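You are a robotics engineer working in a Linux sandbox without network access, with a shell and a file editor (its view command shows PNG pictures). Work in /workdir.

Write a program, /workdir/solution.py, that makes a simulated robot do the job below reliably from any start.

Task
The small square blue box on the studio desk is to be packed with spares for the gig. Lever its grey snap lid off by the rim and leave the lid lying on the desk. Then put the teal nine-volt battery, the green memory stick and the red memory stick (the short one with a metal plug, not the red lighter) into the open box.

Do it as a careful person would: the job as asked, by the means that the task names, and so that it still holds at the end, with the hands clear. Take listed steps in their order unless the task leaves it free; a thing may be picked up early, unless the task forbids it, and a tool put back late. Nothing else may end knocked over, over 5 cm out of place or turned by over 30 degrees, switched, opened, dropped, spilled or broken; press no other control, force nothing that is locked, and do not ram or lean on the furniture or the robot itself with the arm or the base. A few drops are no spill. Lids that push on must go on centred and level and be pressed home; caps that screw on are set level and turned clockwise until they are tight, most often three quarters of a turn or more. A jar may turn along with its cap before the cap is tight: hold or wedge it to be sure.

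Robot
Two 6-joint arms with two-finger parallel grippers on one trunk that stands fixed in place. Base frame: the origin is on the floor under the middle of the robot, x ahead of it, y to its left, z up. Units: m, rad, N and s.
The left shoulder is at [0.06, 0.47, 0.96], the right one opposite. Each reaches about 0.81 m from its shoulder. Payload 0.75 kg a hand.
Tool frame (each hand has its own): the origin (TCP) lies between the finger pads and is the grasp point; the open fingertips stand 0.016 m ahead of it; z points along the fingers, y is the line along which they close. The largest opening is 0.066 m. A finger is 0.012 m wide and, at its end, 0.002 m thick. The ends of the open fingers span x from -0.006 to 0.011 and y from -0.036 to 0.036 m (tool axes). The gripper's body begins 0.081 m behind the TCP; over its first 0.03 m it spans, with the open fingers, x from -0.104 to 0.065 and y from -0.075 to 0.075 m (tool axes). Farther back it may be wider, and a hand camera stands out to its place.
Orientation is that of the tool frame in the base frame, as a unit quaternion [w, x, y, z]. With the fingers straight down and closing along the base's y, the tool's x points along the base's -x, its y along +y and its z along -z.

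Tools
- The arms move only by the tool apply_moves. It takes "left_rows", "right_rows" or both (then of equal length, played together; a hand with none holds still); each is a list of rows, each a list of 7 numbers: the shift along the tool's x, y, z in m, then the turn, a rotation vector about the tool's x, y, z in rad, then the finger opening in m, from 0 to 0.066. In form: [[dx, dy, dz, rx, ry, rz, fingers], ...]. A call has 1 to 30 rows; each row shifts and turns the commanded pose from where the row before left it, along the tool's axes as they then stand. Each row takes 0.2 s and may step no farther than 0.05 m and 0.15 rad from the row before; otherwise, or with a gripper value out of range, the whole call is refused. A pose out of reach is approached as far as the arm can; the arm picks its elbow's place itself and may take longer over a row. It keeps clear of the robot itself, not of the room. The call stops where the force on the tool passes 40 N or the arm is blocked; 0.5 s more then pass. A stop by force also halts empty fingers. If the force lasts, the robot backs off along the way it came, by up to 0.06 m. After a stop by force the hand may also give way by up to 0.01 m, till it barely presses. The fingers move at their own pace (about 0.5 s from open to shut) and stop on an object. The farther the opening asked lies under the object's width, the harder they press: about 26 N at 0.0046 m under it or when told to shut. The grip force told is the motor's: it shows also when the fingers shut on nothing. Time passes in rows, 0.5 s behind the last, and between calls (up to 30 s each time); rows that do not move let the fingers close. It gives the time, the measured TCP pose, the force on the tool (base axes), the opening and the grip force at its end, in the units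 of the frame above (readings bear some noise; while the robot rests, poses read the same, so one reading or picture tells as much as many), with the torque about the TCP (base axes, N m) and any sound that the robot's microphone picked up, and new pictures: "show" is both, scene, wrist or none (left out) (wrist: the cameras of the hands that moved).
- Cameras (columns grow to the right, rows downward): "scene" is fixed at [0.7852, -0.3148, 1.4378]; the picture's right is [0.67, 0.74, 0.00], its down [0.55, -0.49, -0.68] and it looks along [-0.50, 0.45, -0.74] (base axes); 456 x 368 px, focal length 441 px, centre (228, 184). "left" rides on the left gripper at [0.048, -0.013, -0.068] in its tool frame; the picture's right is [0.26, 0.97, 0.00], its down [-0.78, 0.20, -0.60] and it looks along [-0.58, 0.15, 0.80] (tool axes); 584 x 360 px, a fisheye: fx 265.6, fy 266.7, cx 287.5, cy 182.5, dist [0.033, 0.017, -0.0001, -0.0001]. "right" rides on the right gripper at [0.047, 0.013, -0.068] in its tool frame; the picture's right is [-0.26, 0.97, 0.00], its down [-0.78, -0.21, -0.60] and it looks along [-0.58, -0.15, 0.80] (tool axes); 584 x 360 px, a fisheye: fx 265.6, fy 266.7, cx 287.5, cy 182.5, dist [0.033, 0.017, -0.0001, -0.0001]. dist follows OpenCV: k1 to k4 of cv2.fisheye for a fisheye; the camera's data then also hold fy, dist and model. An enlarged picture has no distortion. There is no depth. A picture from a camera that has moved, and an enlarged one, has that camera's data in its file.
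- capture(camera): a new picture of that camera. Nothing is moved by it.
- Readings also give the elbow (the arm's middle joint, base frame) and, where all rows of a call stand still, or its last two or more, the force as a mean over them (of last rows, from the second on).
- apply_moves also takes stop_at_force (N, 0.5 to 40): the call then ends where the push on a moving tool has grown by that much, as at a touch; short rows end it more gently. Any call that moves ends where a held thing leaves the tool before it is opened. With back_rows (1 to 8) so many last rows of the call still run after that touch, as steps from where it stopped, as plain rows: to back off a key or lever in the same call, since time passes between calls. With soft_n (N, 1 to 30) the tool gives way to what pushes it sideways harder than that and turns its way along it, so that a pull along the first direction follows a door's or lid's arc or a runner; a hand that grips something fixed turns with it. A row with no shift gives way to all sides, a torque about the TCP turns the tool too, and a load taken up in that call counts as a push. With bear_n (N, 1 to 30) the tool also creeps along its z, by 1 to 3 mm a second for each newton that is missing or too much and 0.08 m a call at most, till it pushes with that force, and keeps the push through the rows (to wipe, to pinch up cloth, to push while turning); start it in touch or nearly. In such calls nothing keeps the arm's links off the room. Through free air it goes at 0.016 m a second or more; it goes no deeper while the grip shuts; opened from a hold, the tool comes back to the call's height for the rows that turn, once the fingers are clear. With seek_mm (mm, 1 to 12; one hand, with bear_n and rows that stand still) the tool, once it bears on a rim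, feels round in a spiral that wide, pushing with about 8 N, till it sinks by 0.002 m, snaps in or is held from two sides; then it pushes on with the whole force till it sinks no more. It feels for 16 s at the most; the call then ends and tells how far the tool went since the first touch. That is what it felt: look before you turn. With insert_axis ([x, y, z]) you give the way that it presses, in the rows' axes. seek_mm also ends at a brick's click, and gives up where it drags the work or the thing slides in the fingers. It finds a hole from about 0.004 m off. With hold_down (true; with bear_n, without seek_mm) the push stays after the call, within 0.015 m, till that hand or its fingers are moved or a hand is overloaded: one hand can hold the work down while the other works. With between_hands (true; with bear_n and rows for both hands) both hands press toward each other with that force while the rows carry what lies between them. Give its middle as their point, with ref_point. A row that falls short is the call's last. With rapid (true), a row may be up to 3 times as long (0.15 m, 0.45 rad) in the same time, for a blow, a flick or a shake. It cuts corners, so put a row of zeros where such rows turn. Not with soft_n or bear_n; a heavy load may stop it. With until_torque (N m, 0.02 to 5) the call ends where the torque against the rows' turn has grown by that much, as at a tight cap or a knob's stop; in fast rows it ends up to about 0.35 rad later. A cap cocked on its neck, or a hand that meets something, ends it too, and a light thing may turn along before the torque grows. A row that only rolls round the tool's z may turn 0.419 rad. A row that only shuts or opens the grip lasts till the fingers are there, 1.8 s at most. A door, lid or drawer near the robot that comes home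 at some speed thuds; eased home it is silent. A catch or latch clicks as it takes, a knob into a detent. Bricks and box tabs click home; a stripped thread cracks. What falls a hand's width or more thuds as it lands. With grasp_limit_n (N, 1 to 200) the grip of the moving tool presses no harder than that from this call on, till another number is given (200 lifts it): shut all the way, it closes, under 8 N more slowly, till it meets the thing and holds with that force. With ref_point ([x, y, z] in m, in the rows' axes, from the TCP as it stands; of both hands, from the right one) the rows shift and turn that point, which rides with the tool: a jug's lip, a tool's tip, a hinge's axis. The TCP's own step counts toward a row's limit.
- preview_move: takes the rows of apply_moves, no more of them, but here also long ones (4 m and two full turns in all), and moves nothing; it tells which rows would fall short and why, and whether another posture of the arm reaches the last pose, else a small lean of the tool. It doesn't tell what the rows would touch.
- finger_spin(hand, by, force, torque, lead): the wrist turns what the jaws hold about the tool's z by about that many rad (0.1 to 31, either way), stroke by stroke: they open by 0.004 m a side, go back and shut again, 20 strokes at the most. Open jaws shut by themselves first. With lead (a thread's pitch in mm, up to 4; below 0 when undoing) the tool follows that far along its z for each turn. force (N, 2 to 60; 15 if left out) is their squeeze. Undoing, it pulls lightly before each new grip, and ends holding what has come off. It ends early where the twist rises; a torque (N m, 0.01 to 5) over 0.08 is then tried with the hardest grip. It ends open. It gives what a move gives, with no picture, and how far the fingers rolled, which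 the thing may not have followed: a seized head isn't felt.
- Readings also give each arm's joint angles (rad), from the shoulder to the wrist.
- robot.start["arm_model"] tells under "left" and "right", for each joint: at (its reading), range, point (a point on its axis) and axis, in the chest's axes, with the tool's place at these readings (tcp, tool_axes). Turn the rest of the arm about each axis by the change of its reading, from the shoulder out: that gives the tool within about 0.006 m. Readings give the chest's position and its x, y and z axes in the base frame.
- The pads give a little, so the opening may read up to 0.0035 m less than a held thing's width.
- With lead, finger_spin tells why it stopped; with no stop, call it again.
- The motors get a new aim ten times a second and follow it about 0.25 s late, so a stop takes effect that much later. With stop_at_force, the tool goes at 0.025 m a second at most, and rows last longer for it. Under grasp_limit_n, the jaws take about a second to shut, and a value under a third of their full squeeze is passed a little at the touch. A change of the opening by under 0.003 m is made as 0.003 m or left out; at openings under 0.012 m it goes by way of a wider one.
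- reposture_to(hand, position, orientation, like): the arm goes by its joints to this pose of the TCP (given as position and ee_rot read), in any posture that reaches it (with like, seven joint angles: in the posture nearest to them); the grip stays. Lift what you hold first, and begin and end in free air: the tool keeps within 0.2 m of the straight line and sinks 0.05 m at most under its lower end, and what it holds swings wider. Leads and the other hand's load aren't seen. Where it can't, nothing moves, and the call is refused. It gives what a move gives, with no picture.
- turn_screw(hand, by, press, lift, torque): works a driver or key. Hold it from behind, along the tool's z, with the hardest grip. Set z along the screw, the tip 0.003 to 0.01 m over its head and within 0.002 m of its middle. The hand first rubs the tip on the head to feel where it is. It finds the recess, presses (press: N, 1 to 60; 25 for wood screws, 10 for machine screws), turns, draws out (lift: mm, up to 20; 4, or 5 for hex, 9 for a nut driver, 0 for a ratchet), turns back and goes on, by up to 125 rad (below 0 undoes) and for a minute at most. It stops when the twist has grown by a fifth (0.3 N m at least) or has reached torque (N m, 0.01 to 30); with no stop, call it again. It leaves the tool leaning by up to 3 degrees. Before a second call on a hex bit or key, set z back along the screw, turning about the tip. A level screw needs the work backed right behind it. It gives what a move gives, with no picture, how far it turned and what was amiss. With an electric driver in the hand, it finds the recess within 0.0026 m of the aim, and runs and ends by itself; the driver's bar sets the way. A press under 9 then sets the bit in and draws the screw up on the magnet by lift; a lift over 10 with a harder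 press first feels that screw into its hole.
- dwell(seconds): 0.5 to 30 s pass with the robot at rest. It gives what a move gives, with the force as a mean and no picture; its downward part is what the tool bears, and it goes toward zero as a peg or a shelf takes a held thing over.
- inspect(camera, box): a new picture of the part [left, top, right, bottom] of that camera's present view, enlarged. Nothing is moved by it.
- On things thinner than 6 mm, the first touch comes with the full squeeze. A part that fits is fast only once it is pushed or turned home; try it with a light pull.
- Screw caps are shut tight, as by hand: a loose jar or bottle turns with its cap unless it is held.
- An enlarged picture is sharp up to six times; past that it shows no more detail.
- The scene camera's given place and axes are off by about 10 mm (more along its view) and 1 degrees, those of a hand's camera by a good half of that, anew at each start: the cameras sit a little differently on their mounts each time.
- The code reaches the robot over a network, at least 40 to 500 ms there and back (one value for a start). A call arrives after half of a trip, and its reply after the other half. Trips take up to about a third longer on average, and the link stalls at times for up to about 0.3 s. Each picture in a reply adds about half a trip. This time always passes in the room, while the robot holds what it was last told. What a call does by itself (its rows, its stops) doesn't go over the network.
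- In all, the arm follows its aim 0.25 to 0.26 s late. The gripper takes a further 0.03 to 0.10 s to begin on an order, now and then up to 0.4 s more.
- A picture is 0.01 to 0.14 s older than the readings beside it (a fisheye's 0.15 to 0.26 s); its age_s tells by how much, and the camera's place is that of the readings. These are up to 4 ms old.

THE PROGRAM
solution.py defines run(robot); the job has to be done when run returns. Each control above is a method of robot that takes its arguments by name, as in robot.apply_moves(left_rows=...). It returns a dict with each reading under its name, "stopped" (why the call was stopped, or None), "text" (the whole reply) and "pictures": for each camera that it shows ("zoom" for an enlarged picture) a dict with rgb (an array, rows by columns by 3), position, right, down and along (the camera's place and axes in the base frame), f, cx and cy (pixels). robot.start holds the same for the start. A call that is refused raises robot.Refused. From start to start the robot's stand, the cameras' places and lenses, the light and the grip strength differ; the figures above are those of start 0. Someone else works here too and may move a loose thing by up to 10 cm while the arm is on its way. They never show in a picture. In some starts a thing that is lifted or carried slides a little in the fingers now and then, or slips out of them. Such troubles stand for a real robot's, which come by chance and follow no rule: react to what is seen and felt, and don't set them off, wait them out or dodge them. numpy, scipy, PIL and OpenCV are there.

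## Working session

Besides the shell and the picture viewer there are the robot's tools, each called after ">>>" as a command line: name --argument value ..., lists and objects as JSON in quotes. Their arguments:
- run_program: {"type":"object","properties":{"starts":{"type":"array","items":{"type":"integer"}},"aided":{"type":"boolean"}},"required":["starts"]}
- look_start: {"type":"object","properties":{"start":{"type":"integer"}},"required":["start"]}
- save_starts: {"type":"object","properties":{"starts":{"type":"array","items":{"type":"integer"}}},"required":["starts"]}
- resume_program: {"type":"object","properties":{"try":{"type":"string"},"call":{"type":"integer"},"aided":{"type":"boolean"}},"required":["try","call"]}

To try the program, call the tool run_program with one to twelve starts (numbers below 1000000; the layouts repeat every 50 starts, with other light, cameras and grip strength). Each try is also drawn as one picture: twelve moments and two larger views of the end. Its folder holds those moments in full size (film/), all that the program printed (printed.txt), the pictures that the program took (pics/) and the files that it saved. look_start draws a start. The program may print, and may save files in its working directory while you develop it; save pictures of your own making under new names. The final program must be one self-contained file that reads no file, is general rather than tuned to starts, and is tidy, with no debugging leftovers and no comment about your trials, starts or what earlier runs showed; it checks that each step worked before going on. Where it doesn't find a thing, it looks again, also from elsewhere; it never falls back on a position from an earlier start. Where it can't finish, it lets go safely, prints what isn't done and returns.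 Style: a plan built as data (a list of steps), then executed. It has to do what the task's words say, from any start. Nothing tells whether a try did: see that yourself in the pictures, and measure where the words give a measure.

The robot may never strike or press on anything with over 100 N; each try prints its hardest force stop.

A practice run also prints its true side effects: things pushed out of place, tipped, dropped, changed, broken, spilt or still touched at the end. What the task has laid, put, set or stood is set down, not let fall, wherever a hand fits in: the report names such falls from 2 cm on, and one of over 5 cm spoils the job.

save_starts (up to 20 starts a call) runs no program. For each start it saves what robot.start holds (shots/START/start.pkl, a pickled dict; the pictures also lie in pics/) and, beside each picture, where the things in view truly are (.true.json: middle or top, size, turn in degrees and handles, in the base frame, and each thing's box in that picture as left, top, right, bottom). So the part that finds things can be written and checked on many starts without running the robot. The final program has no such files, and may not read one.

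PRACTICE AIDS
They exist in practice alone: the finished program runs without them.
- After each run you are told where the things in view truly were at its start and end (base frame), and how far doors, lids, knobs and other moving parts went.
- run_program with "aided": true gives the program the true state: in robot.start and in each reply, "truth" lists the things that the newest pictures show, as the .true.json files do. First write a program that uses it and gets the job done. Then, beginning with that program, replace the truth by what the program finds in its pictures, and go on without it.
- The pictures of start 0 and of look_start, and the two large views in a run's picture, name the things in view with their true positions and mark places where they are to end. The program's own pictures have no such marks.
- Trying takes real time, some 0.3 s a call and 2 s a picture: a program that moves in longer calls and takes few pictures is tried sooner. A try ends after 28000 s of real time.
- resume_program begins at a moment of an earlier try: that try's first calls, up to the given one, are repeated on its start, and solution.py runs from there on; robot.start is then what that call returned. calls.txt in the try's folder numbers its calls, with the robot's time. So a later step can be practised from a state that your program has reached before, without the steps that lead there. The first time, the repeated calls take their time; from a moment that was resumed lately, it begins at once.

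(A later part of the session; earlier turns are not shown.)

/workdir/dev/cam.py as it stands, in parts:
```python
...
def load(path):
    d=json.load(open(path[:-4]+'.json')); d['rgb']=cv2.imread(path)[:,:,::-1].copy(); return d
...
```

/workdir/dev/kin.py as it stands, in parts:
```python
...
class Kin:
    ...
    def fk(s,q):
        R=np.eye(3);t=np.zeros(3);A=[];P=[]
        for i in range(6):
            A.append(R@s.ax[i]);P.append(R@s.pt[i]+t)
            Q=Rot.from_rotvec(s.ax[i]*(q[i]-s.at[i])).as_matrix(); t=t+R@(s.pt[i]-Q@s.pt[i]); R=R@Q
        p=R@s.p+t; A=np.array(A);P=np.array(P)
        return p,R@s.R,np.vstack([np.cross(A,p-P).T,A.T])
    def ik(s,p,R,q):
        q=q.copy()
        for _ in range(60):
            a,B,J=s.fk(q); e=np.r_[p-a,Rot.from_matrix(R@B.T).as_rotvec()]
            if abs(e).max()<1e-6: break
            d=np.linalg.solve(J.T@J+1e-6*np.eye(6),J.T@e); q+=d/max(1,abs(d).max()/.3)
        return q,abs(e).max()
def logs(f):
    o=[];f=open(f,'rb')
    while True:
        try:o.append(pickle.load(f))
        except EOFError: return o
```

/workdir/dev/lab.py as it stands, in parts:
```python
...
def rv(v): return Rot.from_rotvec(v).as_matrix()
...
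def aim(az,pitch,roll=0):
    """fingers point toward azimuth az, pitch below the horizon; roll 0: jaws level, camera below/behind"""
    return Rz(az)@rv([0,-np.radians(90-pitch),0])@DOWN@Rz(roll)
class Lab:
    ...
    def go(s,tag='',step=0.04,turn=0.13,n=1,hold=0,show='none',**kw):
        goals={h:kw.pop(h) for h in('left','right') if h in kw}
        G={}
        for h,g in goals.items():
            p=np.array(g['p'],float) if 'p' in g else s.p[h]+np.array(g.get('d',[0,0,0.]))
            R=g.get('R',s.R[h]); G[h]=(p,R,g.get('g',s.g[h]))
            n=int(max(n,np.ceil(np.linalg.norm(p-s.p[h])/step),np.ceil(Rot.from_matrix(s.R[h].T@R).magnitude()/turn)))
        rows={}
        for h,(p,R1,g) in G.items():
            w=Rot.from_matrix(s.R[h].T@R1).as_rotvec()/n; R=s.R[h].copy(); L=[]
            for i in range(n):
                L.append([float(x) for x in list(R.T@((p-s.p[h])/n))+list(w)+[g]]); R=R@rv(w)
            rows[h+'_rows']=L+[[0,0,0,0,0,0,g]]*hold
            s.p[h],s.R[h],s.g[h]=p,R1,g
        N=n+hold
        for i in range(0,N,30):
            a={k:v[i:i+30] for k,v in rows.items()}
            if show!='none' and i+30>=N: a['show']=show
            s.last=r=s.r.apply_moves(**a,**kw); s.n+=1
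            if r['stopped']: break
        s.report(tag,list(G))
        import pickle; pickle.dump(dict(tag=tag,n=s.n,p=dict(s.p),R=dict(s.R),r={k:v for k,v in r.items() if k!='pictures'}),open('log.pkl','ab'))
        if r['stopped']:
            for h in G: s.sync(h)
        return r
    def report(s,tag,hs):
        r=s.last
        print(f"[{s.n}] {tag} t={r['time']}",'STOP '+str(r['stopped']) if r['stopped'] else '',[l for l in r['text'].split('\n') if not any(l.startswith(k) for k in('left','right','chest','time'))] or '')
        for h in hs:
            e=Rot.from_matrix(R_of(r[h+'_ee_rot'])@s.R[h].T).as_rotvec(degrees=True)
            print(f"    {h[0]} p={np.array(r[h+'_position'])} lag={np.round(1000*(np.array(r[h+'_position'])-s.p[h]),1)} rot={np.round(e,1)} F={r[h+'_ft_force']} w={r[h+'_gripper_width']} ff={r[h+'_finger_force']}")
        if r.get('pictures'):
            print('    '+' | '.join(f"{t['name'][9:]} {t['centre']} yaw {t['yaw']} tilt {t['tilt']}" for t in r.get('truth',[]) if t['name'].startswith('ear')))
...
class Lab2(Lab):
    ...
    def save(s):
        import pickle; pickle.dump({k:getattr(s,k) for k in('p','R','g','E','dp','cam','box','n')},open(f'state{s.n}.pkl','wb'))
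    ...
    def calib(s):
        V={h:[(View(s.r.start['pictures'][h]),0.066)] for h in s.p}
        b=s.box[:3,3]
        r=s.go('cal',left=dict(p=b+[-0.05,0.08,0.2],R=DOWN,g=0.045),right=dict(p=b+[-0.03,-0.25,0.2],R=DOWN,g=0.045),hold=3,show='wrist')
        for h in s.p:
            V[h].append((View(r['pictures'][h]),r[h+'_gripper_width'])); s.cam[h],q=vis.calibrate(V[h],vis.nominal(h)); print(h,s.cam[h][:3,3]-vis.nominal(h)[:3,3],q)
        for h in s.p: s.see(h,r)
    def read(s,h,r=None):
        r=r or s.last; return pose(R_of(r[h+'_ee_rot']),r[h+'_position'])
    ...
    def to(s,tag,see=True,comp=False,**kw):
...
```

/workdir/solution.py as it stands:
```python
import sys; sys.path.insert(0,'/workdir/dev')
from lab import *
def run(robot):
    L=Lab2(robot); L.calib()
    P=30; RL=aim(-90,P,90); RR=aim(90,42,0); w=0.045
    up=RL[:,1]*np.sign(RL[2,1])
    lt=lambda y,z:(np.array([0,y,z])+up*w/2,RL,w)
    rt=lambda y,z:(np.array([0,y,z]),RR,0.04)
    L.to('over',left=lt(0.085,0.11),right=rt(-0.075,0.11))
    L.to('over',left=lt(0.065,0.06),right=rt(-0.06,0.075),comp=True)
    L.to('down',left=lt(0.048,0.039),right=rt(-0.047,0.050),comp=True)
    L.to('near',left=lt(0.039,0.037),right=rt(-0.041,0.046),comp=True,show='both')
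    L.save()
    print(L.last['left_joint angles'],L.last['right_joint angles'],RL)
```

```bash
cd /workdir; head -c 1500 runs/013_start5/printed.txt; cat runs/013_start5/calls.txt; python3 -c "
import sys; sys.path.insert(0,'dev')
from kin import *
for l in logs('runs/013_start5/log.pkl')[1:3]: print(l['r']['text']); print([k for k in l['r']])
s=pickle.load(open('shots/5/start.pkl','rb')); print(s['arm_model'])
"
```

```text
[1] cal t=2.0  
    l p=[0.3897 0.1586 0.9569] lag=[-0.3 -1.4  6.9] rot=[-0.3 -0.3  0.2] F=[0.8, -2.4, 5.9] w=0.045 ff=0.0
    r p=[ 0.4092 -0.1687  0.9586] lag=[-0.8  1.3  8.6] rot=[ 0.7 -0.7 -0.2] F=[2.2, 2.8, 6.3] w=0.045 ff=0.0
    box [0.44, 0.08, 0.771] yaw -90.0 tilt 0 | box lid [0.44, 0.08, 0.803] yaw -90.0 tilt 0
left [-0.0103  0.0011  0.0067] 0.9513888888888888
right [-0.0039 -0.003  -0.0075] 0.9166666666666666
    see left q=0.70/80 inbox=[-63.8  83.  235.7] dp=[-13.5   4.4  28.8] E=[ 0.2 -0.3 -0.2]
    see right q=0.57/52 inbox=[  -9.3 -267.7  217.1] dp=[ 21.5 -19.    8.5] E=[0.2 1.1 7.1]
[2] over t=7.3  
    l p=[0.4228 0.1644 0.9143] lag=[-14.5  -3.2  26.8] rot=[-0.1 27.9 48.6] F=[-2.9, -0.3, 5.4] w=0.045 ff=0.1
    r p=[ 0.4279 -0.0528  0.898 ] lag=[-12.1 -47.7  25.3] rot=[-10.6  10.6 -23.5] F=[-12.6, -10.9, 2.2] w=0.04 ff=0.1
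    box [0.44, 0.08, 0.771] yaw -90.0 tilt 0 | box lid [0.44, 0.08, 0.803] yaw -90.0 tilt 0
    see left q=0.93/85 inbox=[-12.8  88.6 165.9] dp=[4.4 4.2 1.6] E=[0.1 0.  1.4]
    see right q=0.80/127 inbox=[ -14.8 -133.5  149.2] dp=[-2.7 -0.7  1.2] E=[-2.6 -2.2  2.7]
[3] over t=8.5  
    l p=[0.4226 0.1648 0.9094] lag=[-24.8  18.2 100.4] rot=[ 0.6 28.5 50.1] F=[-6.6, 3.5, 2.0] w=0.045 ff=0.0
    r p=[ 0.4389 -0.0405  0.8725] lag=[-15.9 -98.8  61.3] rot=[-12.4   9.6 -21.5] F=[-11.3, -10.7, 3.3] w=0.04 ff=0.0
    box [0.44, 0.08, 0.771] yaw -90.0 tilt 0 | box lid [0.44, 0.08, 0.803] yaw -90.0 tilt 0
    see left q=0.96/91 inbox=[-12.1  90.4 1 2.0 s apply_moves
2 7.3 s apply_moves
3 8.5 s apply_moves
4 9.5 s apply_moves
5 10.5 s apply_moves
time: 7.3
left_position: [0.4228, 0.1644, 0.9143]
left_ee_rot: [0.442, 0.764, 0.47, 0.001]
left_ft_force: [-2.9, -0.3, 5.4]
left_moment: [0.25, -0.06, 0.2]
left_gripper_width: 0.045
left_finger_force: 0.1
left_joint angles: [0.55, 0.178, 0.0, 2.161, 1.726, 0.368, -3.058]
left_elbow: [0.155, 0.4119, 1.2449]
left hand out of reach, approached as far as the arm can: row 18 (row 18: joint 6 at its end (1 is at the shoulder); short by 0.003 m and 0.105 rad)
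right_position: [0.4279, -0.0528, 0.898]
right_ee_rot: [0.219, -0.496, 0.811, 0.221]
right_ft_force: [-12.6, -10.9, 2.2]
right_moment: [-0.2, 0.2, 0.2]
right_gripper_width: 0.04
right_finger_force: 0.1
right_joint angles: [0.726, 0.476, 0.0, 1.578, 0.604, 0.639, -0.782]
right_elbow: [0.2021, -0.3431, 1.1991]
left joints allow a turn about the tool's z of: [0.0, -6.109]
right joints allow a turn about the tool's z of: [3.84, -2.269]
chest position: [0.0001, 0.0002, 0.9599]
chest axes: [[1.0, 0.0, 0.0], [0.0, 1.0, 0.0], [0.0, 0.0, 1.0]]
['stopped', 'text', 'time', 'left_position', 'left_ee_rot', 'left_ft_force', 'left_moment', 'left_gripper_width', 'left_finger_force', 'left_joint angles', 'left_elbow', 'left hand out of reach, approached as far as the arm can', 'right_position', 'right_ee_rot', 'right_ft_force', 'right_moment', 'right_gripper_width', 'right_finger_force', 'right_joint angles', 'right_elbow', "left joints allow a turn about the tool's z of", "right joints allow a turn about the tool's z of", 'chest position', 'chest axes', 'truth']
time: 8.5
left_position: [0.4226, 0.1648, 0.9094]
left_ee_rot: [0.439, 0.764, 0.473, -0.002]
left_ft_force: [-6.6, 3.5, 2.0]
left_moment: [0.15, -0.08, 0.33]
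left_gripper_width: 0.045
left_finger_force: 0.0
left_joint angles: [0.55, 0.19, 0.0, 2.161, 1.731, 0.37, -3.06]
left_elbow: [0.158, 0.4099, 1.2431]
left hand out of reach, approached as far as the arm can: row 1 (row 1: joint 6 at its end (1 is at the shoulder); short by 0.024 m and 0.017 rad)
right_position: [0.4389, -0.0405, 0.8725]
right_ee_rot: [0.225, -0.485, 0.814, 0.225]
right_ft_force: [-11.3, -10.7, 3.3]
right_moment: [-0.14, 0.22, 0.2]
right_gripper_width: 0.04
right_finger_force: 0.0
right_joint angles: [0.73, 0.559, 0.0, 1.539, 0.656, 0.586, -0.817]
right_elbow: [0.2162, -0.3299, 1.1832]
left joints allow a turn about the tool's z of: [0.0, -6.109]
right joints allow a turn about the tool's z of: [3.84, -2.269]
chest position: [0.0001, 0.0002, 0.9599]
chest axes: [[1.0, 0.0, 0.0], [0.0, 1.0, 0.0], [0.0, 0.0, 1.0]]
['stopped', 'text', 'time', 'left_position', 'left_ee_rot', 'left_ft_force', 'left_moment', 'left_gripper_width', 'left_finger_force', 'left_joint angles', 'left_elbow', 'left hand out of reach, approached as far as the arm can', 'right_position', 'right_ee_rot', 'right_ft_force', 'right_moment', 'right_gripper_width', 'right_finger_force', 'right_joint angles', 'right_elbow', "left joints allow a turn about the tool's z of", "right joints allow a turn about the tool's z of", 'chest position', 'chest axes', 'truth']
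{'left': {'at': [0.87616, 0.13631, 0.0, 1.31284, 0.00157, 1.70606, 0.87476], 'range': [[-3.05433, 3.05433], [-1.81514, 1.22173], [0.0, 0.0], [0.03491, 3.10669], [-3.05433, 3.05433], [-1.8326, 2.19911], [-3.05433, 3.05433]], 'point': [[0.06, 0.47, -0.048], [0.06, 0.47, 0.0], [0.06, 0.47, 0.0], [0.1238, 0.3934, 0.2891], [0.2509, 0.2408, 0.3134], [0.3144, 0.1646, 0.3255], [0.3134, 0.1656, 0.2208]], 'axis': [[0.0, 0.0, -1.0], [0.7683, 0.6401, 0.0], [0.0, 0.0, 0.0], [0.7683, 0.6401, 0.0], [-0.6353, 0.7626, -0.1214], [0.7684, 0.6399, -0.0015], [0.0098, -0.0095, 0.9999]], 'slides': [False, False, False, False, False, False, False], 'tcp': [0.3126, 0.1665, 0.1258], 'tool_axes': [[-1.0, 0.0008, 0.009], [0.0008, 1.0, 0.0095], [-0.009, 0.0095, -0.9999]]}, 'right': {'at': [0.9149, 0.33702, 0.0, 1.1685, 0.00017, 1.64794, 0.91473], 'range': [[-3.05433, 3.05433], [-1.81514, 1.22173], [0.0, 0.0], [0.03491, 3.10669], [-3.05433, 3.05433], [-1.8326, 2.19911], [-3.05433, 3.05433]], 'point': [[0.06, -0.47, -0.0481], [0.06, -0.47, 0.0], [0.06, -0.47, 0.0], [0.1548, -0.3469, 0.2634], [0.2765, -0.1887, 0.2765], [0.3374, -0.1096, 0.283], [0.3366, -0.1106, 0.1783]], 'axis': [[0.0, 0.0, 1.0], [-0.7925, 0.6099, 0.0], [0.0, 0.0, 0.0], [-0.7925, 0.6099, 0.0], [0.6086, 0.7908, 0.0653], [-0.7925, 0.6099, 0.0001], [-0.0073, -0.0093, -0.9999]], 'slides': [False, False, False, False, False, False, False], 'tcp': [0.336, -0.1115, 0.0833], 'tool_axes': [[-1.0, 0.0006, 0.0065], [0.0005, 1.0, -0.0093], [-0.0065, -0.0093, -0.9999]]}}
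```

```bash
cd /workdir; python3 - <<'EOF'
import re
s=open('dev/lab.py').read()
s=s.replace("""            if r['stopped']: break
        s.report""","""            if any('out of reach' in k for k in r): r['stopped']=r['stopped'] or 'reach'
            if r['stopped']: break
        s.report""")
s=s.replace("""if not any(l.startswith(k) for k in('left','right','chest','time'))]""","""if 'reach' in l or not any(l.startswith(k) for k in('left','right','chest','time'))]""")
open('dev/lab.py','w').write(s)
EOF
cat > /tmp/a.py <<'EOF'
import sys; sys.path.insert(0,'/workdir/dev')
from kin import *; from lab import *
s=pickle.load(open('/workdir/shots/5/start.pkl','rb'))
K={h:Kin(s,h) for h in('left','right')}
def path(h,p,R):
    k=K[h]; q=k.at.copy(); p0,R0,_=k.fk(q); w=Rot.from_matrix(R0.T@R).as_rotvec(); mx=0
    for t in np.linspace(0,1,30):
        q,e=k.ik(p0+t*(p-p0),R0@rv(w*t),q); mx=max(mx,e)
    return q,mx
for b in [(0.49,0.08),(0.49,0.13),(0.39,0.08),(0.44,0.03)]:
    for az,pi in[(-90,30),(-90,40),(-75,30)]:
        R=aim(az,pi,-90); q,e=path('left',np.r_[b,0.81]+[0,0.04,0],R); print(b,'L',az,pi,q.round(2),round(e,4))
    for az,pi in[(90,42),(80,42)]:
        R=aim(az,pi,0); q,e=path('right',np.r_[b,0.81]+[0,-0.048,0],R); print(b,'R',az,pi,q.round(2),round(e,4))
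print(aim(-90,30,-90))
EOF
python3 /tmp/a.py
```

```text
(0.49, 0.08) L -90 30 [ 0.39  0.8   1.57  1.43  0.94 -0.65] 0.0
(0.49, 0.08) L -90 40 [ 0.43  0.75  1.54  1.2   0.84 -0.43] 0.0
(0.49, 0.08) L -75 30 [ 0.44  0.72  1.76  1.77  0.74 -0.8 ] 0.0
(0.49, 0.08) R 90 42 [ 0.69  1.    1.01  0.95  0.78 -1.47] 0.0
(0.49, 0.08) R 80 42 [ 0.72  0.93  1.15  1.    0.59 -1.4 ] 0.0
(0.49, 0.13) L -90 30 [ 0.29  0.76  1.66  1.4   1.   -0.72] 0.0
(0.49, 0.13) L -90 40 [ 0.33  0.71  1.64  1.2   0.89 -0.52] 0.0
(0.49, 0.13) L -75 30 [ 0.33  0.68  1.85  1.72  0.81 -0.86] 0.0
(0.49, 0.13) R 90 42 [ 0.75  1.17  0.66  0.81  0.85 -1.23] 0.0
(0.49, 0.13) R 80 42 [ 0.79  1.07  0.86  0.8   0.63 -1.13] 0.0
(0.39, 0.08) L -90 30 [ 0.49  0.62  1.99  1.7   0.88 -0.96] 0.0
(0.39, 0.08) L -90 40 [ 0.54  0.56  1.96  1.49  0.72 -0.71] 0.0
(0.39, 0.08) L -75 30 [ 0.57  0.57  2.14  2.13  0.76 -1.14] 0.0
(0.39, 0.08) R 90 42 [ 0.82  0.77  1.49  1.24  0.57 -1.74] 0.0
(0.39, 0.08) R 80 42 [ 0.86  0.73  1.57  1.38  0.39 -1.74] 0.0
(0.44, 0.03) L -90 30 [ 0.54  0.75  1.68  1.59  0.84 -0.73] 0.0
(0.44, 0.03) L -90 40 [ 0.58  0.71  1.64  1.32  0.72 -0.45] 0.0
(0.44, 0.03) L -75 30 [ 0.61  0.68  1.84  1.99  0.66 -0.92] 0.0
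(0.44, 0.03) R 90 42 [ 0.67  0.78  1.47  1.19  0.67 -1.8 ] 0.0
(0.44, 0.03) R 80 42 [ 0.71  0.73  1.57  1.33  0.5  -1.8 ] 0.0
[[-1.     0.     0.   ]
 [-0.     0.5   -0.866]
 [-0.    -0.866 -0.5  ]]
```

```bash
cd /workdir; sed -i 's/RL=aim(-90,P,90)/RL=aim(-90,P,-90)/' solution.py
```

```text
(no output)
```

>>> run_program --starts '[5]' --aided true

```text
start 5: the program ran to its end; ended at 11 s after 5 calls; force stops 0; side effects: pick tub is still touched; pick tub lid is still touched; picture: runs/014_start5/film.png
truly, at the start (base frame, m): ear plug box middle [0.44, 0.08, 0.771], turned -90.0 degrees; nine volt battery middle [0.48, -0.14, 0.792], turned -90.0 degrees; memory stick middle [0.426, -0.08, 0.787], turned -90.0 degrees; memory stick middle [0.516, -0.07, 0.787], turned -90.0 degrees; laptop lid middle [0.476, -0.191, 0.78], turned to -0.0 degrees (shut 0.0, open 103.0); ear plug box lid middle [0.44, 0.08, 0.803], turned -90.0 degrees; laptop middle [0.483, -0.191, 0.761], turned -86.0 degrees; white adapter lead middle [0.515, 0.027, 0.759]; usb plug middle [0.516, 0.02, 0.754], turned 80.0 degrees; jack plug middle [0.572, 0.006, 0.754], turned 13.0 degrees; usb plug middle [0.624, -0.019, 0.754], turned 38.0 degrees; video adapter middle [0.57, 0.115, 0.755], turned 76.0 degrees; loose usb cable middle [0.61, 0.131, 0.755]
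truly, at the end (base frame, m): ear plug box middle [0.44, 0.083, 0.771], turned -88.0 degrees; nine volt battery middle [0.48, -0.14, 0.792], turned -90.0 degrees; memory stick middle [0.426, -0.08, 0.787], turned -90.0 degrees; memory stick middle [0.516, -0.07, 0.787], turned -90.0 degrees; ear plug box lid middle [0.44, 0.083, 0.803], turned -88.0 degrees; white adapter lead middle [0.515, 0.027, 0.759]; usb plug middle [0.516, 0.02, 0.754], turned 80.0 degrees; video adapter middle [0.57, 0.115, 0.755], turned 76.0 degrees; jack plug middle [0.572, 0.006, 0.754], turned 13.0 degrees; loose usb cable middle [0.61, 0.131, 0.755]; usb plug middle [0.624, -0.019, 0.754], turned 38.0 degrees; laptop lid middle [0.476, -0.191, 0.78], turned to -0.0 degrees (shut 0.0, open 103.0); laptop middle [0.483, -0.191, 0.761], turned -86.0 degrees; usb plug middle [0.627, 0.265, 0.754], turned -62.0 degrees; loose audio cable middle [0.702, 0.108, 0.763]; lighter middle [0.699, 0.032, 0.757], turned -164.0 degrees
truly, parts that move: laptop lid turns from 0 (shut) to 103 (open) degrees: -0 at the start, -0 to -0 on the way, -0 at the end; kick fader slides from 0 (shut) to 80 (open) mm: -0 at the start, -0 to -0 on the way, -0 at the end
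ilt 0 | box lid [0.44, 0.08, 0.803] yaw -90.0 tilt 0
left [-0.0103  0.0011  0.0067] 0.9513888888888888
right [-0.0039 -0.003  -0.0075] 0.9166666666666666
    see left q=0.70/80 inbox=[-63.8  83.  235.7] dp=[-13.5   4.4  28.8] E=[ 0.2 -0.3 -0.2]
    see right q=0.57/52 inbox=[  -9.3 -267.7  217.1] dp=[ 21.5 -19.    8.5] E=[0.2 1.1 7.1]
[2] over t=6.7  
    l p=[0.4448 0.1654 0.8931] lag=[ 2.1 -2.2  5.6] rot=[-0.4 -0.5 -0.1] F=[0.1, -1.7, 5.5] w=0.045 ff=0.1
    r p=[ 0.4381 -0.0053  0.8765] lag=[-1.9 -0.2  3.8] rot=[ 0.2  0.1 -0. ] F=[-15.7, -11.6, 3.4] w=0.04 ff=0.1
    box [0.44, 0.08, 0.771] yaw -90.0 tilt 0 | box lid [0.44, 0.08, 0.803] yaw -90.0 tilt 0
    see left q=0.96/127 inbox=[ 10.2  89.6 147.4] dp=[5.4 4.2 4.3] E=[-1.6 -0.9  1.1]
    see right q=0.85/104 inbox=[ -7.5 -83.  122.7] dp=[-5.6  2.3 -3.8] E=[-2.  -2.6  3.7]
[3] over t=8.3  
    l p=[0.4335 0.1458 0.8309] lag=[-1.7  0.2  3.3] rot=[-0.2  0.4 -0.1] F=[-12.3, 6.6, 5.8] w=0.045 ff=0.0
    r p=[0.4484 0.0069 0.8417] lag=[ 0.9 -1.   4. ] rot=[ 0.1 -0.  -0.1] F=[-7.5, -9.0, 5.3] w=0.04 ff=0.0
    box [0.44, 0.08, 0.771] yaw -90.0 tilt 0 | box lid [0.44, 0.08, 0.803] yaw -90.0 tilt 0
    see left q=0.86/133 inbox=[-0.3 69.8 84.6] dp=[6.2 4.  3.7] E=[-1.5 -0.8  0.8]
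    see right q=0.77/76 inbox=[  1.2 -71.8  87.3] dp=[-7.2  1.3 -4.4] E=[-2.  -2.4  4.3]
[4] down t=9.8  
    l p=[0.4371 0.1267 0.8131] lag=[-1.1  0.3  3.6] rot=[-0.2  0.5 -0.1] F=[-13.4, 7.7, 6.8] w=0.045 ff=0.0
    r p=[0.4461 0.0213 0.8166] lag=[-0.2 -1.2  3.5] rot=[0.1 0.3 0. ] F=[-12.5, -13.2, 6.3] w=0.04 ff=0.1
    box [0.44, 0.08, 0.771] yaw -90.0 tilt 0 | box lid [0.44, 0.08, 0.803] yaw -90.0 tilt 0
    see left q=0.96/99 inbox=[ 2.6 51.1 66.3] dp=[5.5 4.4 3.2] E=[-1.6 -0.9  1.5]
    see right q=0.75/63 inbox=[ -2.7 -57.2  61.9] dp=[-8.8  1.5 -4.7] E=[-1.6 -3.3  1.6]
[5] near t=11.2  
    l p=[0.437  0.1167 0.8112] lag=[-1.3 -0.2  3.6] rot=[-0.1  0.3  0.2] F=[-13.6, 7.6, 5.9] w=0.045 ff=0.8
    r p=[0.4481 0.0292 0.8141] lag=[-0.9  0.6  4.2] rot=[ 0.2 -0.1  0.1] F=[-16.4, -13.3, 5.1] w=0.04 ff=0.1
    box [0.44, 0.083, 0.771] yaw -88.0 tilt 0 | box lid [0.44, 0.083, 0.803] yaw -88.0 tilt 0
    see left q=0.96/98 inbox=[ 4.1 38.1 64.4] dp=[5.7 4.5 3.2] E=[-1.6 -1.1  1.8]
    see right q=0.73/60 inbox=[  1.3 -52.3  59. ] dp=[-5.   1.6 -5.1] E=[-1.5 -2.4  6.3]
[0.445, 0.7, 0.0, 1.773, 1.499, 0.902, -0.738] [0.724, 0.885, 0.0, 1.251, 1.121, 0.703, -1.588] [[-1.     0.     0.   ]
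 [-0.     0.5   -0.866]
 [-0.    -0.866 -0.5  ]]
```

```bash
cd /workdir; cat dev/tile.py; ls runs/014_start5 runs/014_start5/pics; python3 dev/tile.py viz/t.png 2 runs/014_start5/see004l.png runs/014_start5/see004r.png runs/014_start5/see005l.png runs/014_start5/see005r.png
```

```text
import sys,cv2,numpy as np
out=sys.argv[1]; cols=int(sys.argv[2]); fs=sys.argv[3:]
ims=[cv2.imread(f) for f in fs]
h=max(i.shape[0] for i in ims); w=max(i.shape[1] for i in ims)
T=[]
for f,i in zip(fs,ims):
    c=np.zeros((h,w,3),np.uint8); c[:i.shape[0],:i.shape[1]]=i
    cv2.putText(c,f.split('/')[-1][:-4],(4,14),0,0.5,(0,255,255),1); T.append(c)
while len(T)%cols: T.append(T[0]*0)
cv2.imwrite(out,np.vstack([np.hstack(T[i:i+cols]) for i in range(0,len(T),cols)]))
runs/014_start5:
calls.txt
film
film.png
log.pkl
pics
printed.txt
see001l.png
see001r.png
see002l.png
see002r.png
see003l.png
see003r.png
see004l.png
see004r.png
see005l.png
see005r.png
solution.py
state5.pkl

runs/014_start5/pics:
000_left.json
000_left.png
000_right.json
000_right.png
000_scene.json
000_scene.png
001_left.json
001_left.png
001_right.json
001_right.png
002_left.json
002_left.png
002_right.json
002_right.png
004_left.json
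004_left.png
004_right.json
004_right.png
005_left.json
005_left.png
005_right.json
005_right.png
006_left.json
006_left.png
006_right.json
006_right.png
006_scene.json
006_scene.png
```

View /workdir/viz/t.png

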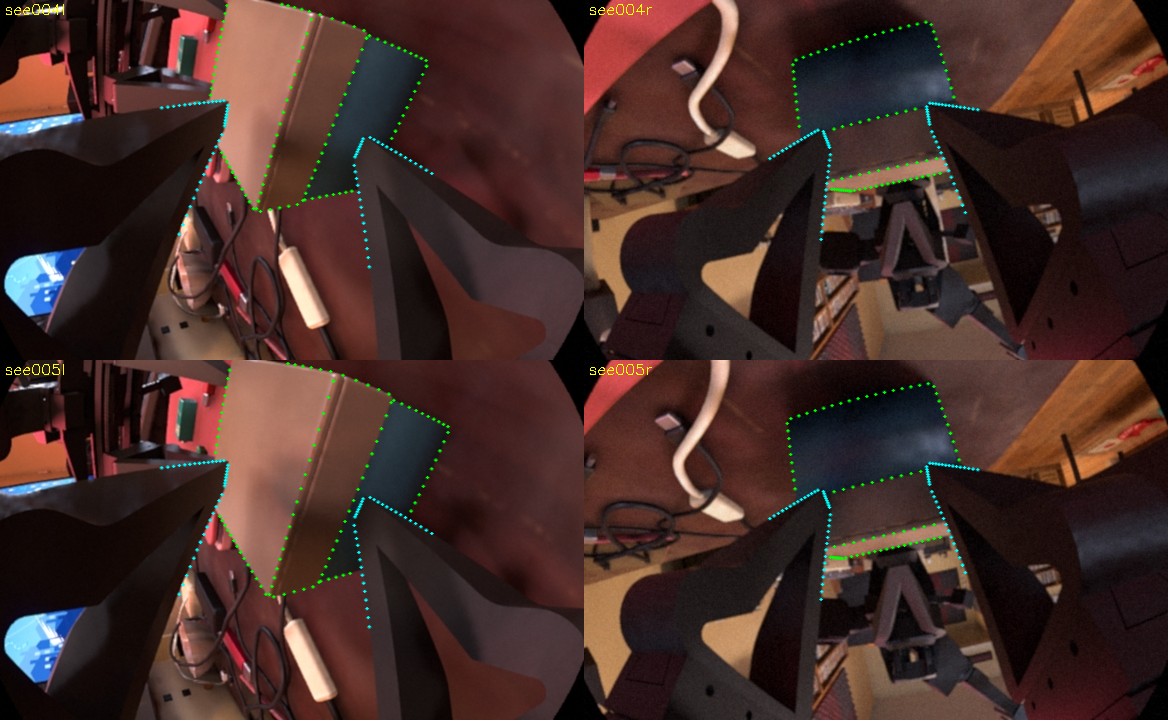

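```bash
cd /workdir; cat >> dev/lab.py <<'EOF'
def brief(r,i=''):
    f=lambda h:f"{h[0]} {np.round(np.array(r[h+'_position'])*1e3,1)} F={r[h+'_ft_force']} w={r[h+'_gripper_width']*1e3:.1f} ff={r[h+'_finger_force']}"
    print(i,f('left'),f('right'),r.get('heard') or '',r['stopped'] or '')
    if r.get('pictures'): print('      '+' | '.join(f"{t['name'][9:]} {t['centre']} yaw {t['yaw']} tilt {t['tilt']}" for t in r.get('truth',[]) if t['name'].startswith('ear')))
EOF
cat > solution.py <<'EOF'
import sys; sys.path.insert(0,'/workdir/dev')
from lab import *
def run(robot):
    L=Lab2(robot,'/workdir/runs/014_start5/state5.pkl')
    L.report=lambda *a:None
    for i in range(16):
        r=L.go('push',right=dict(d=[0,0.001,0]),left=dict(d=[0,-0.001,0]),show='scene' if i%4==3 else 'none')
        brief(r,i)
        if r.get('heard'): break
    brief(L.go('look',right={},left={},show='both'))
EOF
```

```text
(no output)
```

>>> resume_program --try "014_start5" --call 5 --aided true

```text
start 5: the program ran to its end; ended at 25 s after 17 calls; force stops 0; side effects: pick tub is still touched; picture: runs/015_start5/film.png
truly, at the start (base frame, m): ear plug box middle [0.44, 0.08, 0.771], turned -90.0 degrees; nine volt battery middle [0.48, -0.14, 0.792], turned -90.0 degrees; memory stick middle [0.426, -0.08, 0.787], turned -90.0 degrees; memory stick middle [0.516, -0.07, 0.787], turned -90.0 degrees; laptop lid middle [0.476, -0.191, 0.78], turned to -0.0 degrees (shut 0.0, open 103.0); ear plug box lid middle [0.44, 0.08, 0.803], turned -90.0 degrees; laptop middle [0.483, -0.191, 0.761], turned -86.0 degrees; white adapter lead middle [0.515, 0.027, 0.759]; usb plug middle [0.516, 0.02, 0.754], turned 80.0 degrees; jack plug middle [0.572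, 0.006, 0.754], turned 13.0 degrees; usb plug middle [0.624, -0.019, 0.754], turned 38.0 degrees; video adapter middle [0.57, 0.115, 0.755], turned 76.0 degrees; loose usb cable middle [0.61, 0.131, 0.755]
truly, at the end (base frame, m): ear plug box middle [0.445, 0.079, 0.779], turned -89.0 degrees; nine volt battery middle [0.48, -0.14, 0.792], turned -90.0 degrees; memory stick middle [0.426, -0.08, 0.787], turned -90.0 degrees; memory stick middle [0.516, -0.07, 0.787], turned -90.0 degrees; ear plug box lid middle [0.445, 0.087, 0.81], turned -89.0 degrees; white adapter lead middle [0.515, 0.027, 0.759]; usb plug middle [0.516, 0.02, 0.754], turned 80.0 degrees; video adapter middle [0.57, 0.115, 0.755], turned 76.0 degrees; jack plug middle [0.572, 0.006, 0.754], turned 13.0 degrees; loose usb cable middle [0.61, 0.131, 0.755]; usb plug middle [0.624, -0.019, 0.754], turned 38.0 degrees; laptop lid middle [0.476, -0.191, 0.78], turned to -0.0 degrees (shut 0.0, open 103.0); laptop middle [0.483, -0.191, 0.761], turned -86.0 degrees; usb plug middle [0.627, 0.265, 0.754], turned -62.0 degrees; lighter middle [0.699, 0.032, 0.757], turned -164.0 degrees; loose audio cable middle [0.702, 0.108, 0.763]
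truly, parts that move: laptop lid turns from 0 (shut) to 103 (open) degrees: -0 at the start, -0 to -0 on the way, -0 at the end; kick fader slides from 0 (shut) to 80 (open) mm: -0 at the start, -0 to -0 on the way, -0 at the end
6.6 810.6] F=[-12.8, 7.3, 6.8] w=45.0 ff=0.0 r [449.4  29.1 813.1] F=[-16.9, -14.3, 4.9] w=40.0 ff=0.1  
1 l [437.8 116.5 810.7] F=[-13.0, 8.2, 6.8] w=45.3 ff=0.5 r [449.6  29.1 813.1] F=[-13.8, -13.1, 5.1] w=40.0 ff=0.1  
2 l [437.9 116.3 810.9] F=[-13.0, 9.4, 6.4] w=45.3 ff=1.1 r [450.5  29.6 813.1] F=[-16.6, -15.8, 5.6] w=40.0 ff=0.0  
3 l [438.3 116.3 810.8] F=[-10.0, 9.3, 6.5] w=45.3 ff=0.7 r [451.2  29.8 812.9] F=[-16.2, -16.8, 6.2] w=40.0 ff=0.0  
      box [0.44, 0.081, 0.773] yaw -88.0 tilt 3 | box lid [0.44, 0.083, 0.805] yaw -88.0 tilt 3
4 l [438.6 115.2 810.4] F=[-13.7, 10.8, 6.5] w=45.3 ff=0.6 r [451.7  30.4 812.7] F=[-16.5, -16.7, 7.0] w=40.0 ff=0.0  
5 l [439.1 115.  810. ] F=[-13.9, 11.2, 7.5] w=45.3 ff=0.8 r [452.4  30.6 813.1] F=[-16.6, -17.7, 5.7] w=40.0 ff=0.0  
6 l [439.6 115.  809.8] F=[-13.9, 12.3, 6.6] w=45.3 ff=1.2 r [453.   30.6 812.2] F=[-16.3, -18.7, 7.4] w=40.0 ff=0.1  
7 l [440.1 115.  809.6] F=[-13.2, 13.5, 7.9] w=45.6 ff=1.3 r [454.7  31.  811.9] F=[-16.5, -20.3, 6.8] w=40.0 ff=0.0  
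      box [0.44, 0.08, 0.776] yaw -89.0 tilt 9 | box lid [0.44, 0.085, 0.808] yaw -89.0 tilt 9
8 l [441.  114.9 808.3] F=[-13.5, 16.1, 6.4] w=45.6 ff=1.2 r [455.   31.1 812.1] F=[-15.8, -20.3, 6.8] w=40.0 ff=0.0  
9 l [441.3 114.8 808.2] F=[-10.8, 14.8, 7.5] w=45.6 ff=1.9 r [455.7  31.  811.7] F=[-16.4, -20.2, 7.1] w=40.0 ff=0.1  
10 l [441.8 115.  807.6] F=[-14.1, 17.5, 7.8] w=45.9 ff=1.7 r [457.2  31.4 811.4] F=[-17.0, -22.8, 8.3] w=40.0 ff=0.1  
11 l [442.1 114.9 807.5] F=[-13.8, 16.6, 6.3] w=45.9 ff=2.4 r [458.2  31.5 811.7] F=[-17.4, -23.4, 7.4] w=40.0 ff=0.0  
      box [0.441, 0.08, 0.777] yaw -89.0 tilt 11 | box lid [0.441, 0.086, 0.809] yaw -89.0 tilt 11
12 l [443.  114.6 807.1] F=[-15.7, 19.8, 8.3] w=45.9 ff=2.3 r [459.2  31.4 811.2] F=[-16.4, -25.5, 7.6] w=40.0 ff=0.1  
13 l [443.3 114.5 807.1] F=[-13.2, 19.0, 8.5] w=45.9 ff=2.6 r [459.6  31.3 810.8] F=[-16.1, -24.9, 7.7] w=40.0 ff=0.0  
14 l [444.1 114.6 807.1] F=[-12.2, 20.2, 8.3] w=45.9 ff=1.9 r [460.4  31.6 811.1] F=[-18.8, -28.5, 7.4] w=39.7 ff=0.0  
15 l [445.3 114.2 807. ] F=[-15.8, 22.7, 10.2] w=46.2 ff=3.6 r [461.8  31.4 811.4] F=[-19.0, -29.2, 9.3] w=39.7 ff=0.1  
      box [0.444, 0.079, 0.779] yaw -89.0 tilt 14 | box lid [0.444, 0.087, 0.81] yaw -89.0 tilt 14
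 l [445.6 114.2 807. ] F=[-14.4, 22.8, 8.8] w=46.2 ff=3.0 r [462.1  31.4 811.6] F=[-18.3, -28.6, 8.2] w=39.7 ff=0.1  
      box [0.445, 0.079, 0.779] yaw -89.0 tilt 14 | box lid [0.444, 0.087, 0.81] yaw -89.0 tilt 14
```

View /workdir/runs/015_start5/film.png

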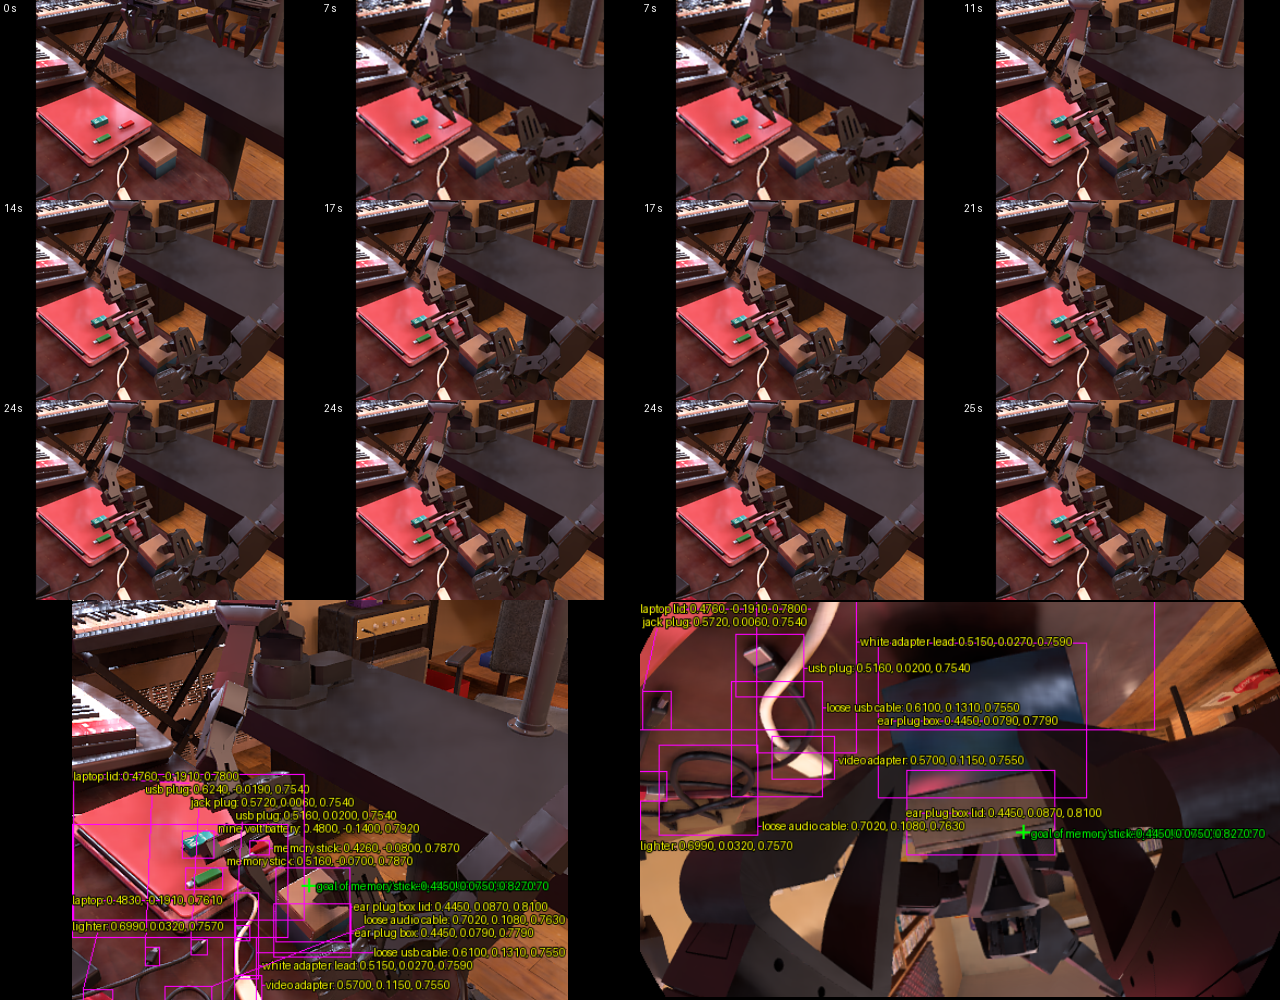

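```bash
cd /workdir; ls runs/015_start5/pics | tail -8; python3 dev/tile.py viz/t.png 2 runs/014_start5/pics/006_left.png runs/014_start5/pics/006_right.png $(ls runs/015_start5/pics/*left.png | tail -1) $(ls runs/015_start5/pics/*right.png | tail -1)
```

```text
022_scene.json
022_scene.png
023_left.json
023_left.png
023_right.json
023_right.png
023_scene.json
023_scene.png
```

View /workdir/viz/t.png

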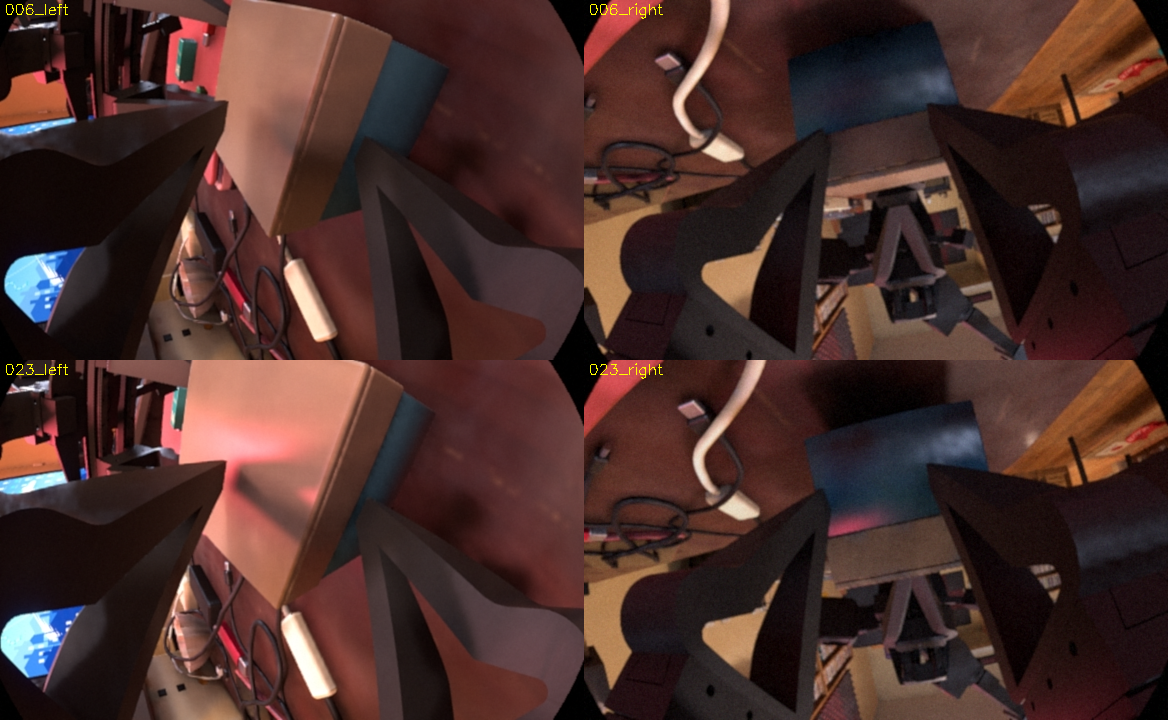

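```bash
cd /workdir; cat > solution.py <<'EOF'
import sys; sys.path.insert(0,'/workdir/dev')
from lab import *
def run(robot):
    L=Lab2(robot,'/workdir/runs/014_start5/state5.pkl')
    L.report=lambda *a:None
    for a in (0.006,0.010,0.016):
        r=L.go('push',right=dict(d=[-0.5*a,a,0]),left=dict(d=[-0.4*a,-a,0]),n=1,show='scene')
        brief(r,a)
        if r.get('heard'): break
        r=L.go('back',right=dict(d=[0.5*a,-a,0]),left=dict(d=[0.4*a,a,0]),n=1,show='scene')
        brief(r,'back')
    brief(L.go('look',right={},left={},show='both'))
EOF
```

```text
(no output)
```

>>> resume_program --try "014_start5" --call 5 --aided true

```text
start 5: the program ran to its end; ended at 17 s after 7 calls; force stops 0; side effects: pick tub is still touched; pick tub lid is still touched; picture: runs/016_start5/film.png
truly, at the start (base frame, m): ear plug box middle [0.44, 0.08, 0.771], turned -90.0 degrees; nine volt battery middle [0.48, -0.14, 0.792], turned -90.0 degrees; memory stick middle [0.426, -0.08, 0.787], turned -90.0 degrees; memory stick middle [0.516, -0.07, 0.787], turned -90.0 degrees; laptop lid middle [0.476, -0.191, 0.78], turned to -0.0 degrees (shut 0.0, open 103.0); ear plug box lid middle [0.44, 0.08, 0.803], turned -90.0 degrees; laptop middle [0.483, -0.191, 0.761], turned -86.0 degrees; white adapter lead middle [0.515, 0.027, 0.759]; usb plug middle [0.516, 0.02, 0.754], turned 80.0 degrees; jack plug middle [0.572, 0.006, 0.754], turned 13.0 degrees; usb plug middle [0.624, -0.019, 0.754], turned 38.0 degrees; video adapter middle [0.57, 0.115, 0.755], turned 76.0 degrees; loose usb cable middle [0.61, 0.131, 0.755]
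truly, at the end (base frame, m): ear plug box middle [0.44, 0.08, 0.774], turned -88.0 degrees; nine volt battery middle [0.48, -0.14, 0.792], turned -90.0 degrees; memory stick middle [0.426, -0.08, 0.787], turned -90.0 degrees; memory stick middle [0.516, -0.07, 0.787], turned -90.0 degrees; ear plug box lid middle [0.44, 0.083, 0.806], turned -88.0 degrees; white adapter lead middle [0.515, 0.027, 0.759]; usb plug middle [0.516, 0.02, 0.754], turned 80.0 degrees; video adapter middle [0.57, 0.115, 0.755], turned 76.0 degrees; jack plug middle [0.572, 0.006, 0.754], turned 13.0 degrees; loose usb cable middle [0.61, 0.131, 0.755]; usb plug middle [0.624, -0.019, 0.754], turned 38.0 degrees; laptop lid middle [0.476, -0.191, 0.78], turned to -0.0 degrees (shut 0.0, open 103.0); laptop middle [0.483, -0.191, 0.761], turned -86.0 degrees; usb plug middle [0.627, 0.265, 0.754], turned -62.0 degrees; lighter middle [0.699, 0.032, 0.757], turned -164.0 degrees; loose audio cable middle [0.702, 0.108, 0.763]
truly, parts that move: laptop lid turns from 0 (shut) to 103 (open) degrees: -0 at the start, -0 to -0 on the way, -0 at the end; kick fader slides from 0 (shut) to 80 (open) mm: -0 at the start, -0 to -0 on the way, -0 at the end
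0.006 l [436.3 114.9 810. ] F=[-12.6, 10.4, 7.4] w=45.3 ff=1.0 r [449.1  29.9 813. ] F=[-14.3, -17.6, 6.5] w=40.0 ff=0.1  
      box [0.44, 0.079, 0.776] yaw -88.0 tilt 8 | box lid [0.44, 0.084, 0.808] yaw -88.0 tilt 8
back l [436.8 115.8 810.4] F=[-10.6, 3.9, 5.6] w=45.0 ff=0.0 r [449.6  30.1 813.4] F=[-0.8, -0.4, 2.6] w=40.0 ff=0.0  
      box [0.44, 0.08, 0.775] yaw -89.0 tilt 7 | box lid [0.44, 0.084, 0.807] yaw -89.0 tilt 7
0.01 l [437.2 114.4 809.2] F=[-10.1, 13.3, 6.8] w=45.6 ff=1.6 r [451.4  30.8 813.2] F=[-14.1, -20.8, 7.3] w=40.0 ff=0.1  
      box [0.44, 0.079, 0.777] yaw -89.0 tilt 11 | box lid [0.44, 0.085, 0.809] yaw -89.0 tilt 11
back l [437.6 115.8 809.8] F=[-7.3, 2.8, 3.7] w=45.0 ff=0.3 r [450.7  31.1 813.9] F=[3.5, 3.6, 2.1] w=40.0 ff=0.0  
      box [0.441, 0.08, 0.776] yaw -88.0 tilt 8 | box lid [0.44, 0.084, 0.808] yaw -88.0 tilt 8
0.016 l [438.5 113.9 807.2] F=[-11.5, 19.0, 6.9] w=45.9 ff=2.7 r [453.8  31.2 813.1] F=[-14.4, -25.6, 8.3] w=40.0 ff=0.0  
      box [0.441, 0.079, 0.778] yaw -89.0 tilt 13 | box lid [0.44, 0.086, 0.81] yaw -89.0 tilt 13
back l [437.5 115.8 809.2] F=[-6.1, 3.2, 2.8] w=45.0 ff=0.2 r [451.2  30.8 811.9] F=[5.8, 7.2, 1.6] w=40.0 ff=0.1  
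      box [0.44, 0.08, 0.775] yaw -88.0 tilt 6 | box lid [0.44, 0.084, 0.807] yaw -88.0 tilt 6
 l [437.4 115.8 809.4] F=[-8.4, 3.4, 4.4] w=45.0 ff=0.3 r [450.5  30.2 811.2] F=[6.9, 6.6, -0.6] w=40.0 ff=0.1  
      box [0.44, 0.08, 0.774] yaw -88.0 tilt 5 | box lid [0.44, 0.083, 0.806] yaw -88.0 tilt 5
```

```bash
cd /workdir; cat > /tmp/a.py <<'EOF'
import sys; sys.path.insert(0,'/workdir/dev')
from kin import *; from lab import *
s=pickle.load(open('/workdir/shots/5/start.pkl','rb'))
K={h:Kin(s,h) for h in('left','right')}
def path(h,p,R):
    k=K[h]; q=k.at.copy(); p0,R0,_=k.fk(q); w=Rot.from_matrix(R0.T@R).as_rotvec(); mx=0
    for t in np.linspace(0,1,30):
        q,e=k.ik(p0+t*(p-p0),R0@rv(w*t),q); mx=max(mx,e)
    return q,mx
for b in [(0.49,0.08),(0.49,0.13),(0.39,0.08),(0.44,0.03)]:
    for az,pi,ro in[(90,42,90),(90,42,-90),(90,35,90),(82,42,90)]:
        R=aim(az,pi,ro); q,e=path('right',np.r_[b,0.83]+[0,-0.03,0],R); print(b,'R',az,pi,ro,q.round(2),round(e,4))
print(aim(90,42,90))
EOF
python3 /tmp/a.py
```

```text
(0.49, 0.08) R 90 42 90 [0.71 1.02 0.91 0.88 0.82 0.21] 0.0
(0.49, 0.08) R 90 42 -90 [0.71 1.02 0.91 0.88 0.81 3.36] 0.0
(0.49, 0.08) R 90 35 90 [ 0.69  1.01  0.99  1.12  0.78 -0.01] 0.0
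(0.49, 0.08) R 82 42 90 [0.74 0.95 1.03 0.89 0.66 0.28] 0.0
(0.49, 0.13) R 90 42 90 [0.78 1.26 0.42 0.72 0.94 0.5 ] 0.0
(0.49, 0.13) R 90 42 -90 [0.78 1.26 0.42 0.72 0.94 3.64] 0.0
(0.49, 0.13) R 90 35 90 [0.76 1.19 0.63 0.96 0.82 0.25] 0.0
(0.49, 0.13) R 82 42 90 [0.8  1.13 0.68 0.71 0.74 0.55] 0.0
(0.39, 0.08) R 90 42 90 [ 0.84  0.76  1.41  1.13  0.58 -0.03] 0.0
(0.39, 0.08) R 90 42 -90 [0.84 0.76 1.42 1.13 0.58 3.11] 0.0
(0.39, 0.08) R 90 35 90 [ 0.82  0.77  1.48  1.45  0.6  -0.34] 0.0
(0.39, 0.08) R 82 42 90 [0.88 0.73 1.48 1.19 0.43 0.02] 0.0
(0.44, 0.03) R 90 42 90 [ 0.7   0.77  1.41  1.12  0.68 -0.11] 0.0
(0.44, 0.03) R 90 42 -90 [0.7  0.77 1.41 1.12 0.68 3.03] 0.0
(0.44, 0.03) R 90 35 90 [ 0.68  0.78  1.46  1.37  0.71 -0.36] 0.0
(0.44, 0.03) R 82 42 90 [ 0.73  0.73  1.49  1.19  0.54 -0.08] 0.0
[[-1.     -0.      0.    ]
 [ 0.      0.6691  0.7431]
 [-0.      0.7431 -0.6691]]
```

```bash
cd /workdir; cat >> dev/lab.py <<'EOF'
def low(R,w,y,z,x=0):
    up=R[:,1]*np.sign(R[2,1]); return (np.array([x,y,z])+up*w/2,R,w)
EOF
cat > solution.py <<'EOF'
import sys; sys.path.insert(0,'/workdir/dev')
from lab import *
def run(robot):
    L=Lab2(robot); L.calib()
    RL=aim(-90,32,-90); RR=aim(90,40,90)
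    lt=lambda y,z:low(RL,0.045,y,z)
    rt=lambda y,z:low(RR,0.03,y,z)
    L.to('over',left=lt(0.085,0.11),right=rt(-0.075,0.12))
    L.to('over',left=lt(0.065,0.06),right=rt(-0.06,0.08),comp=True)
    L.to('down',left=lt(0.048,0.039),right=rt(-0.049,0.057),comp=True)
    L.to('near',left=lt(0.038,0.037),right=rt(-0.040,0.053),comp=True,show='both')
    L.save()
    L.report=lambda *a:None
    for i in range(10):
        a=0.002
        r=L.go('push',right=dict(d=[-0.5*a,a,0]),left=dict(d=[-0.4*a,-a,0]),show='scene' if i%2 else 'none')
        brief(r,i)
        if r.get('heard'): break
    brief(L.go('look',right={},left={},show='both'))
    L.save()
EOF
```

```text
(no output)
```

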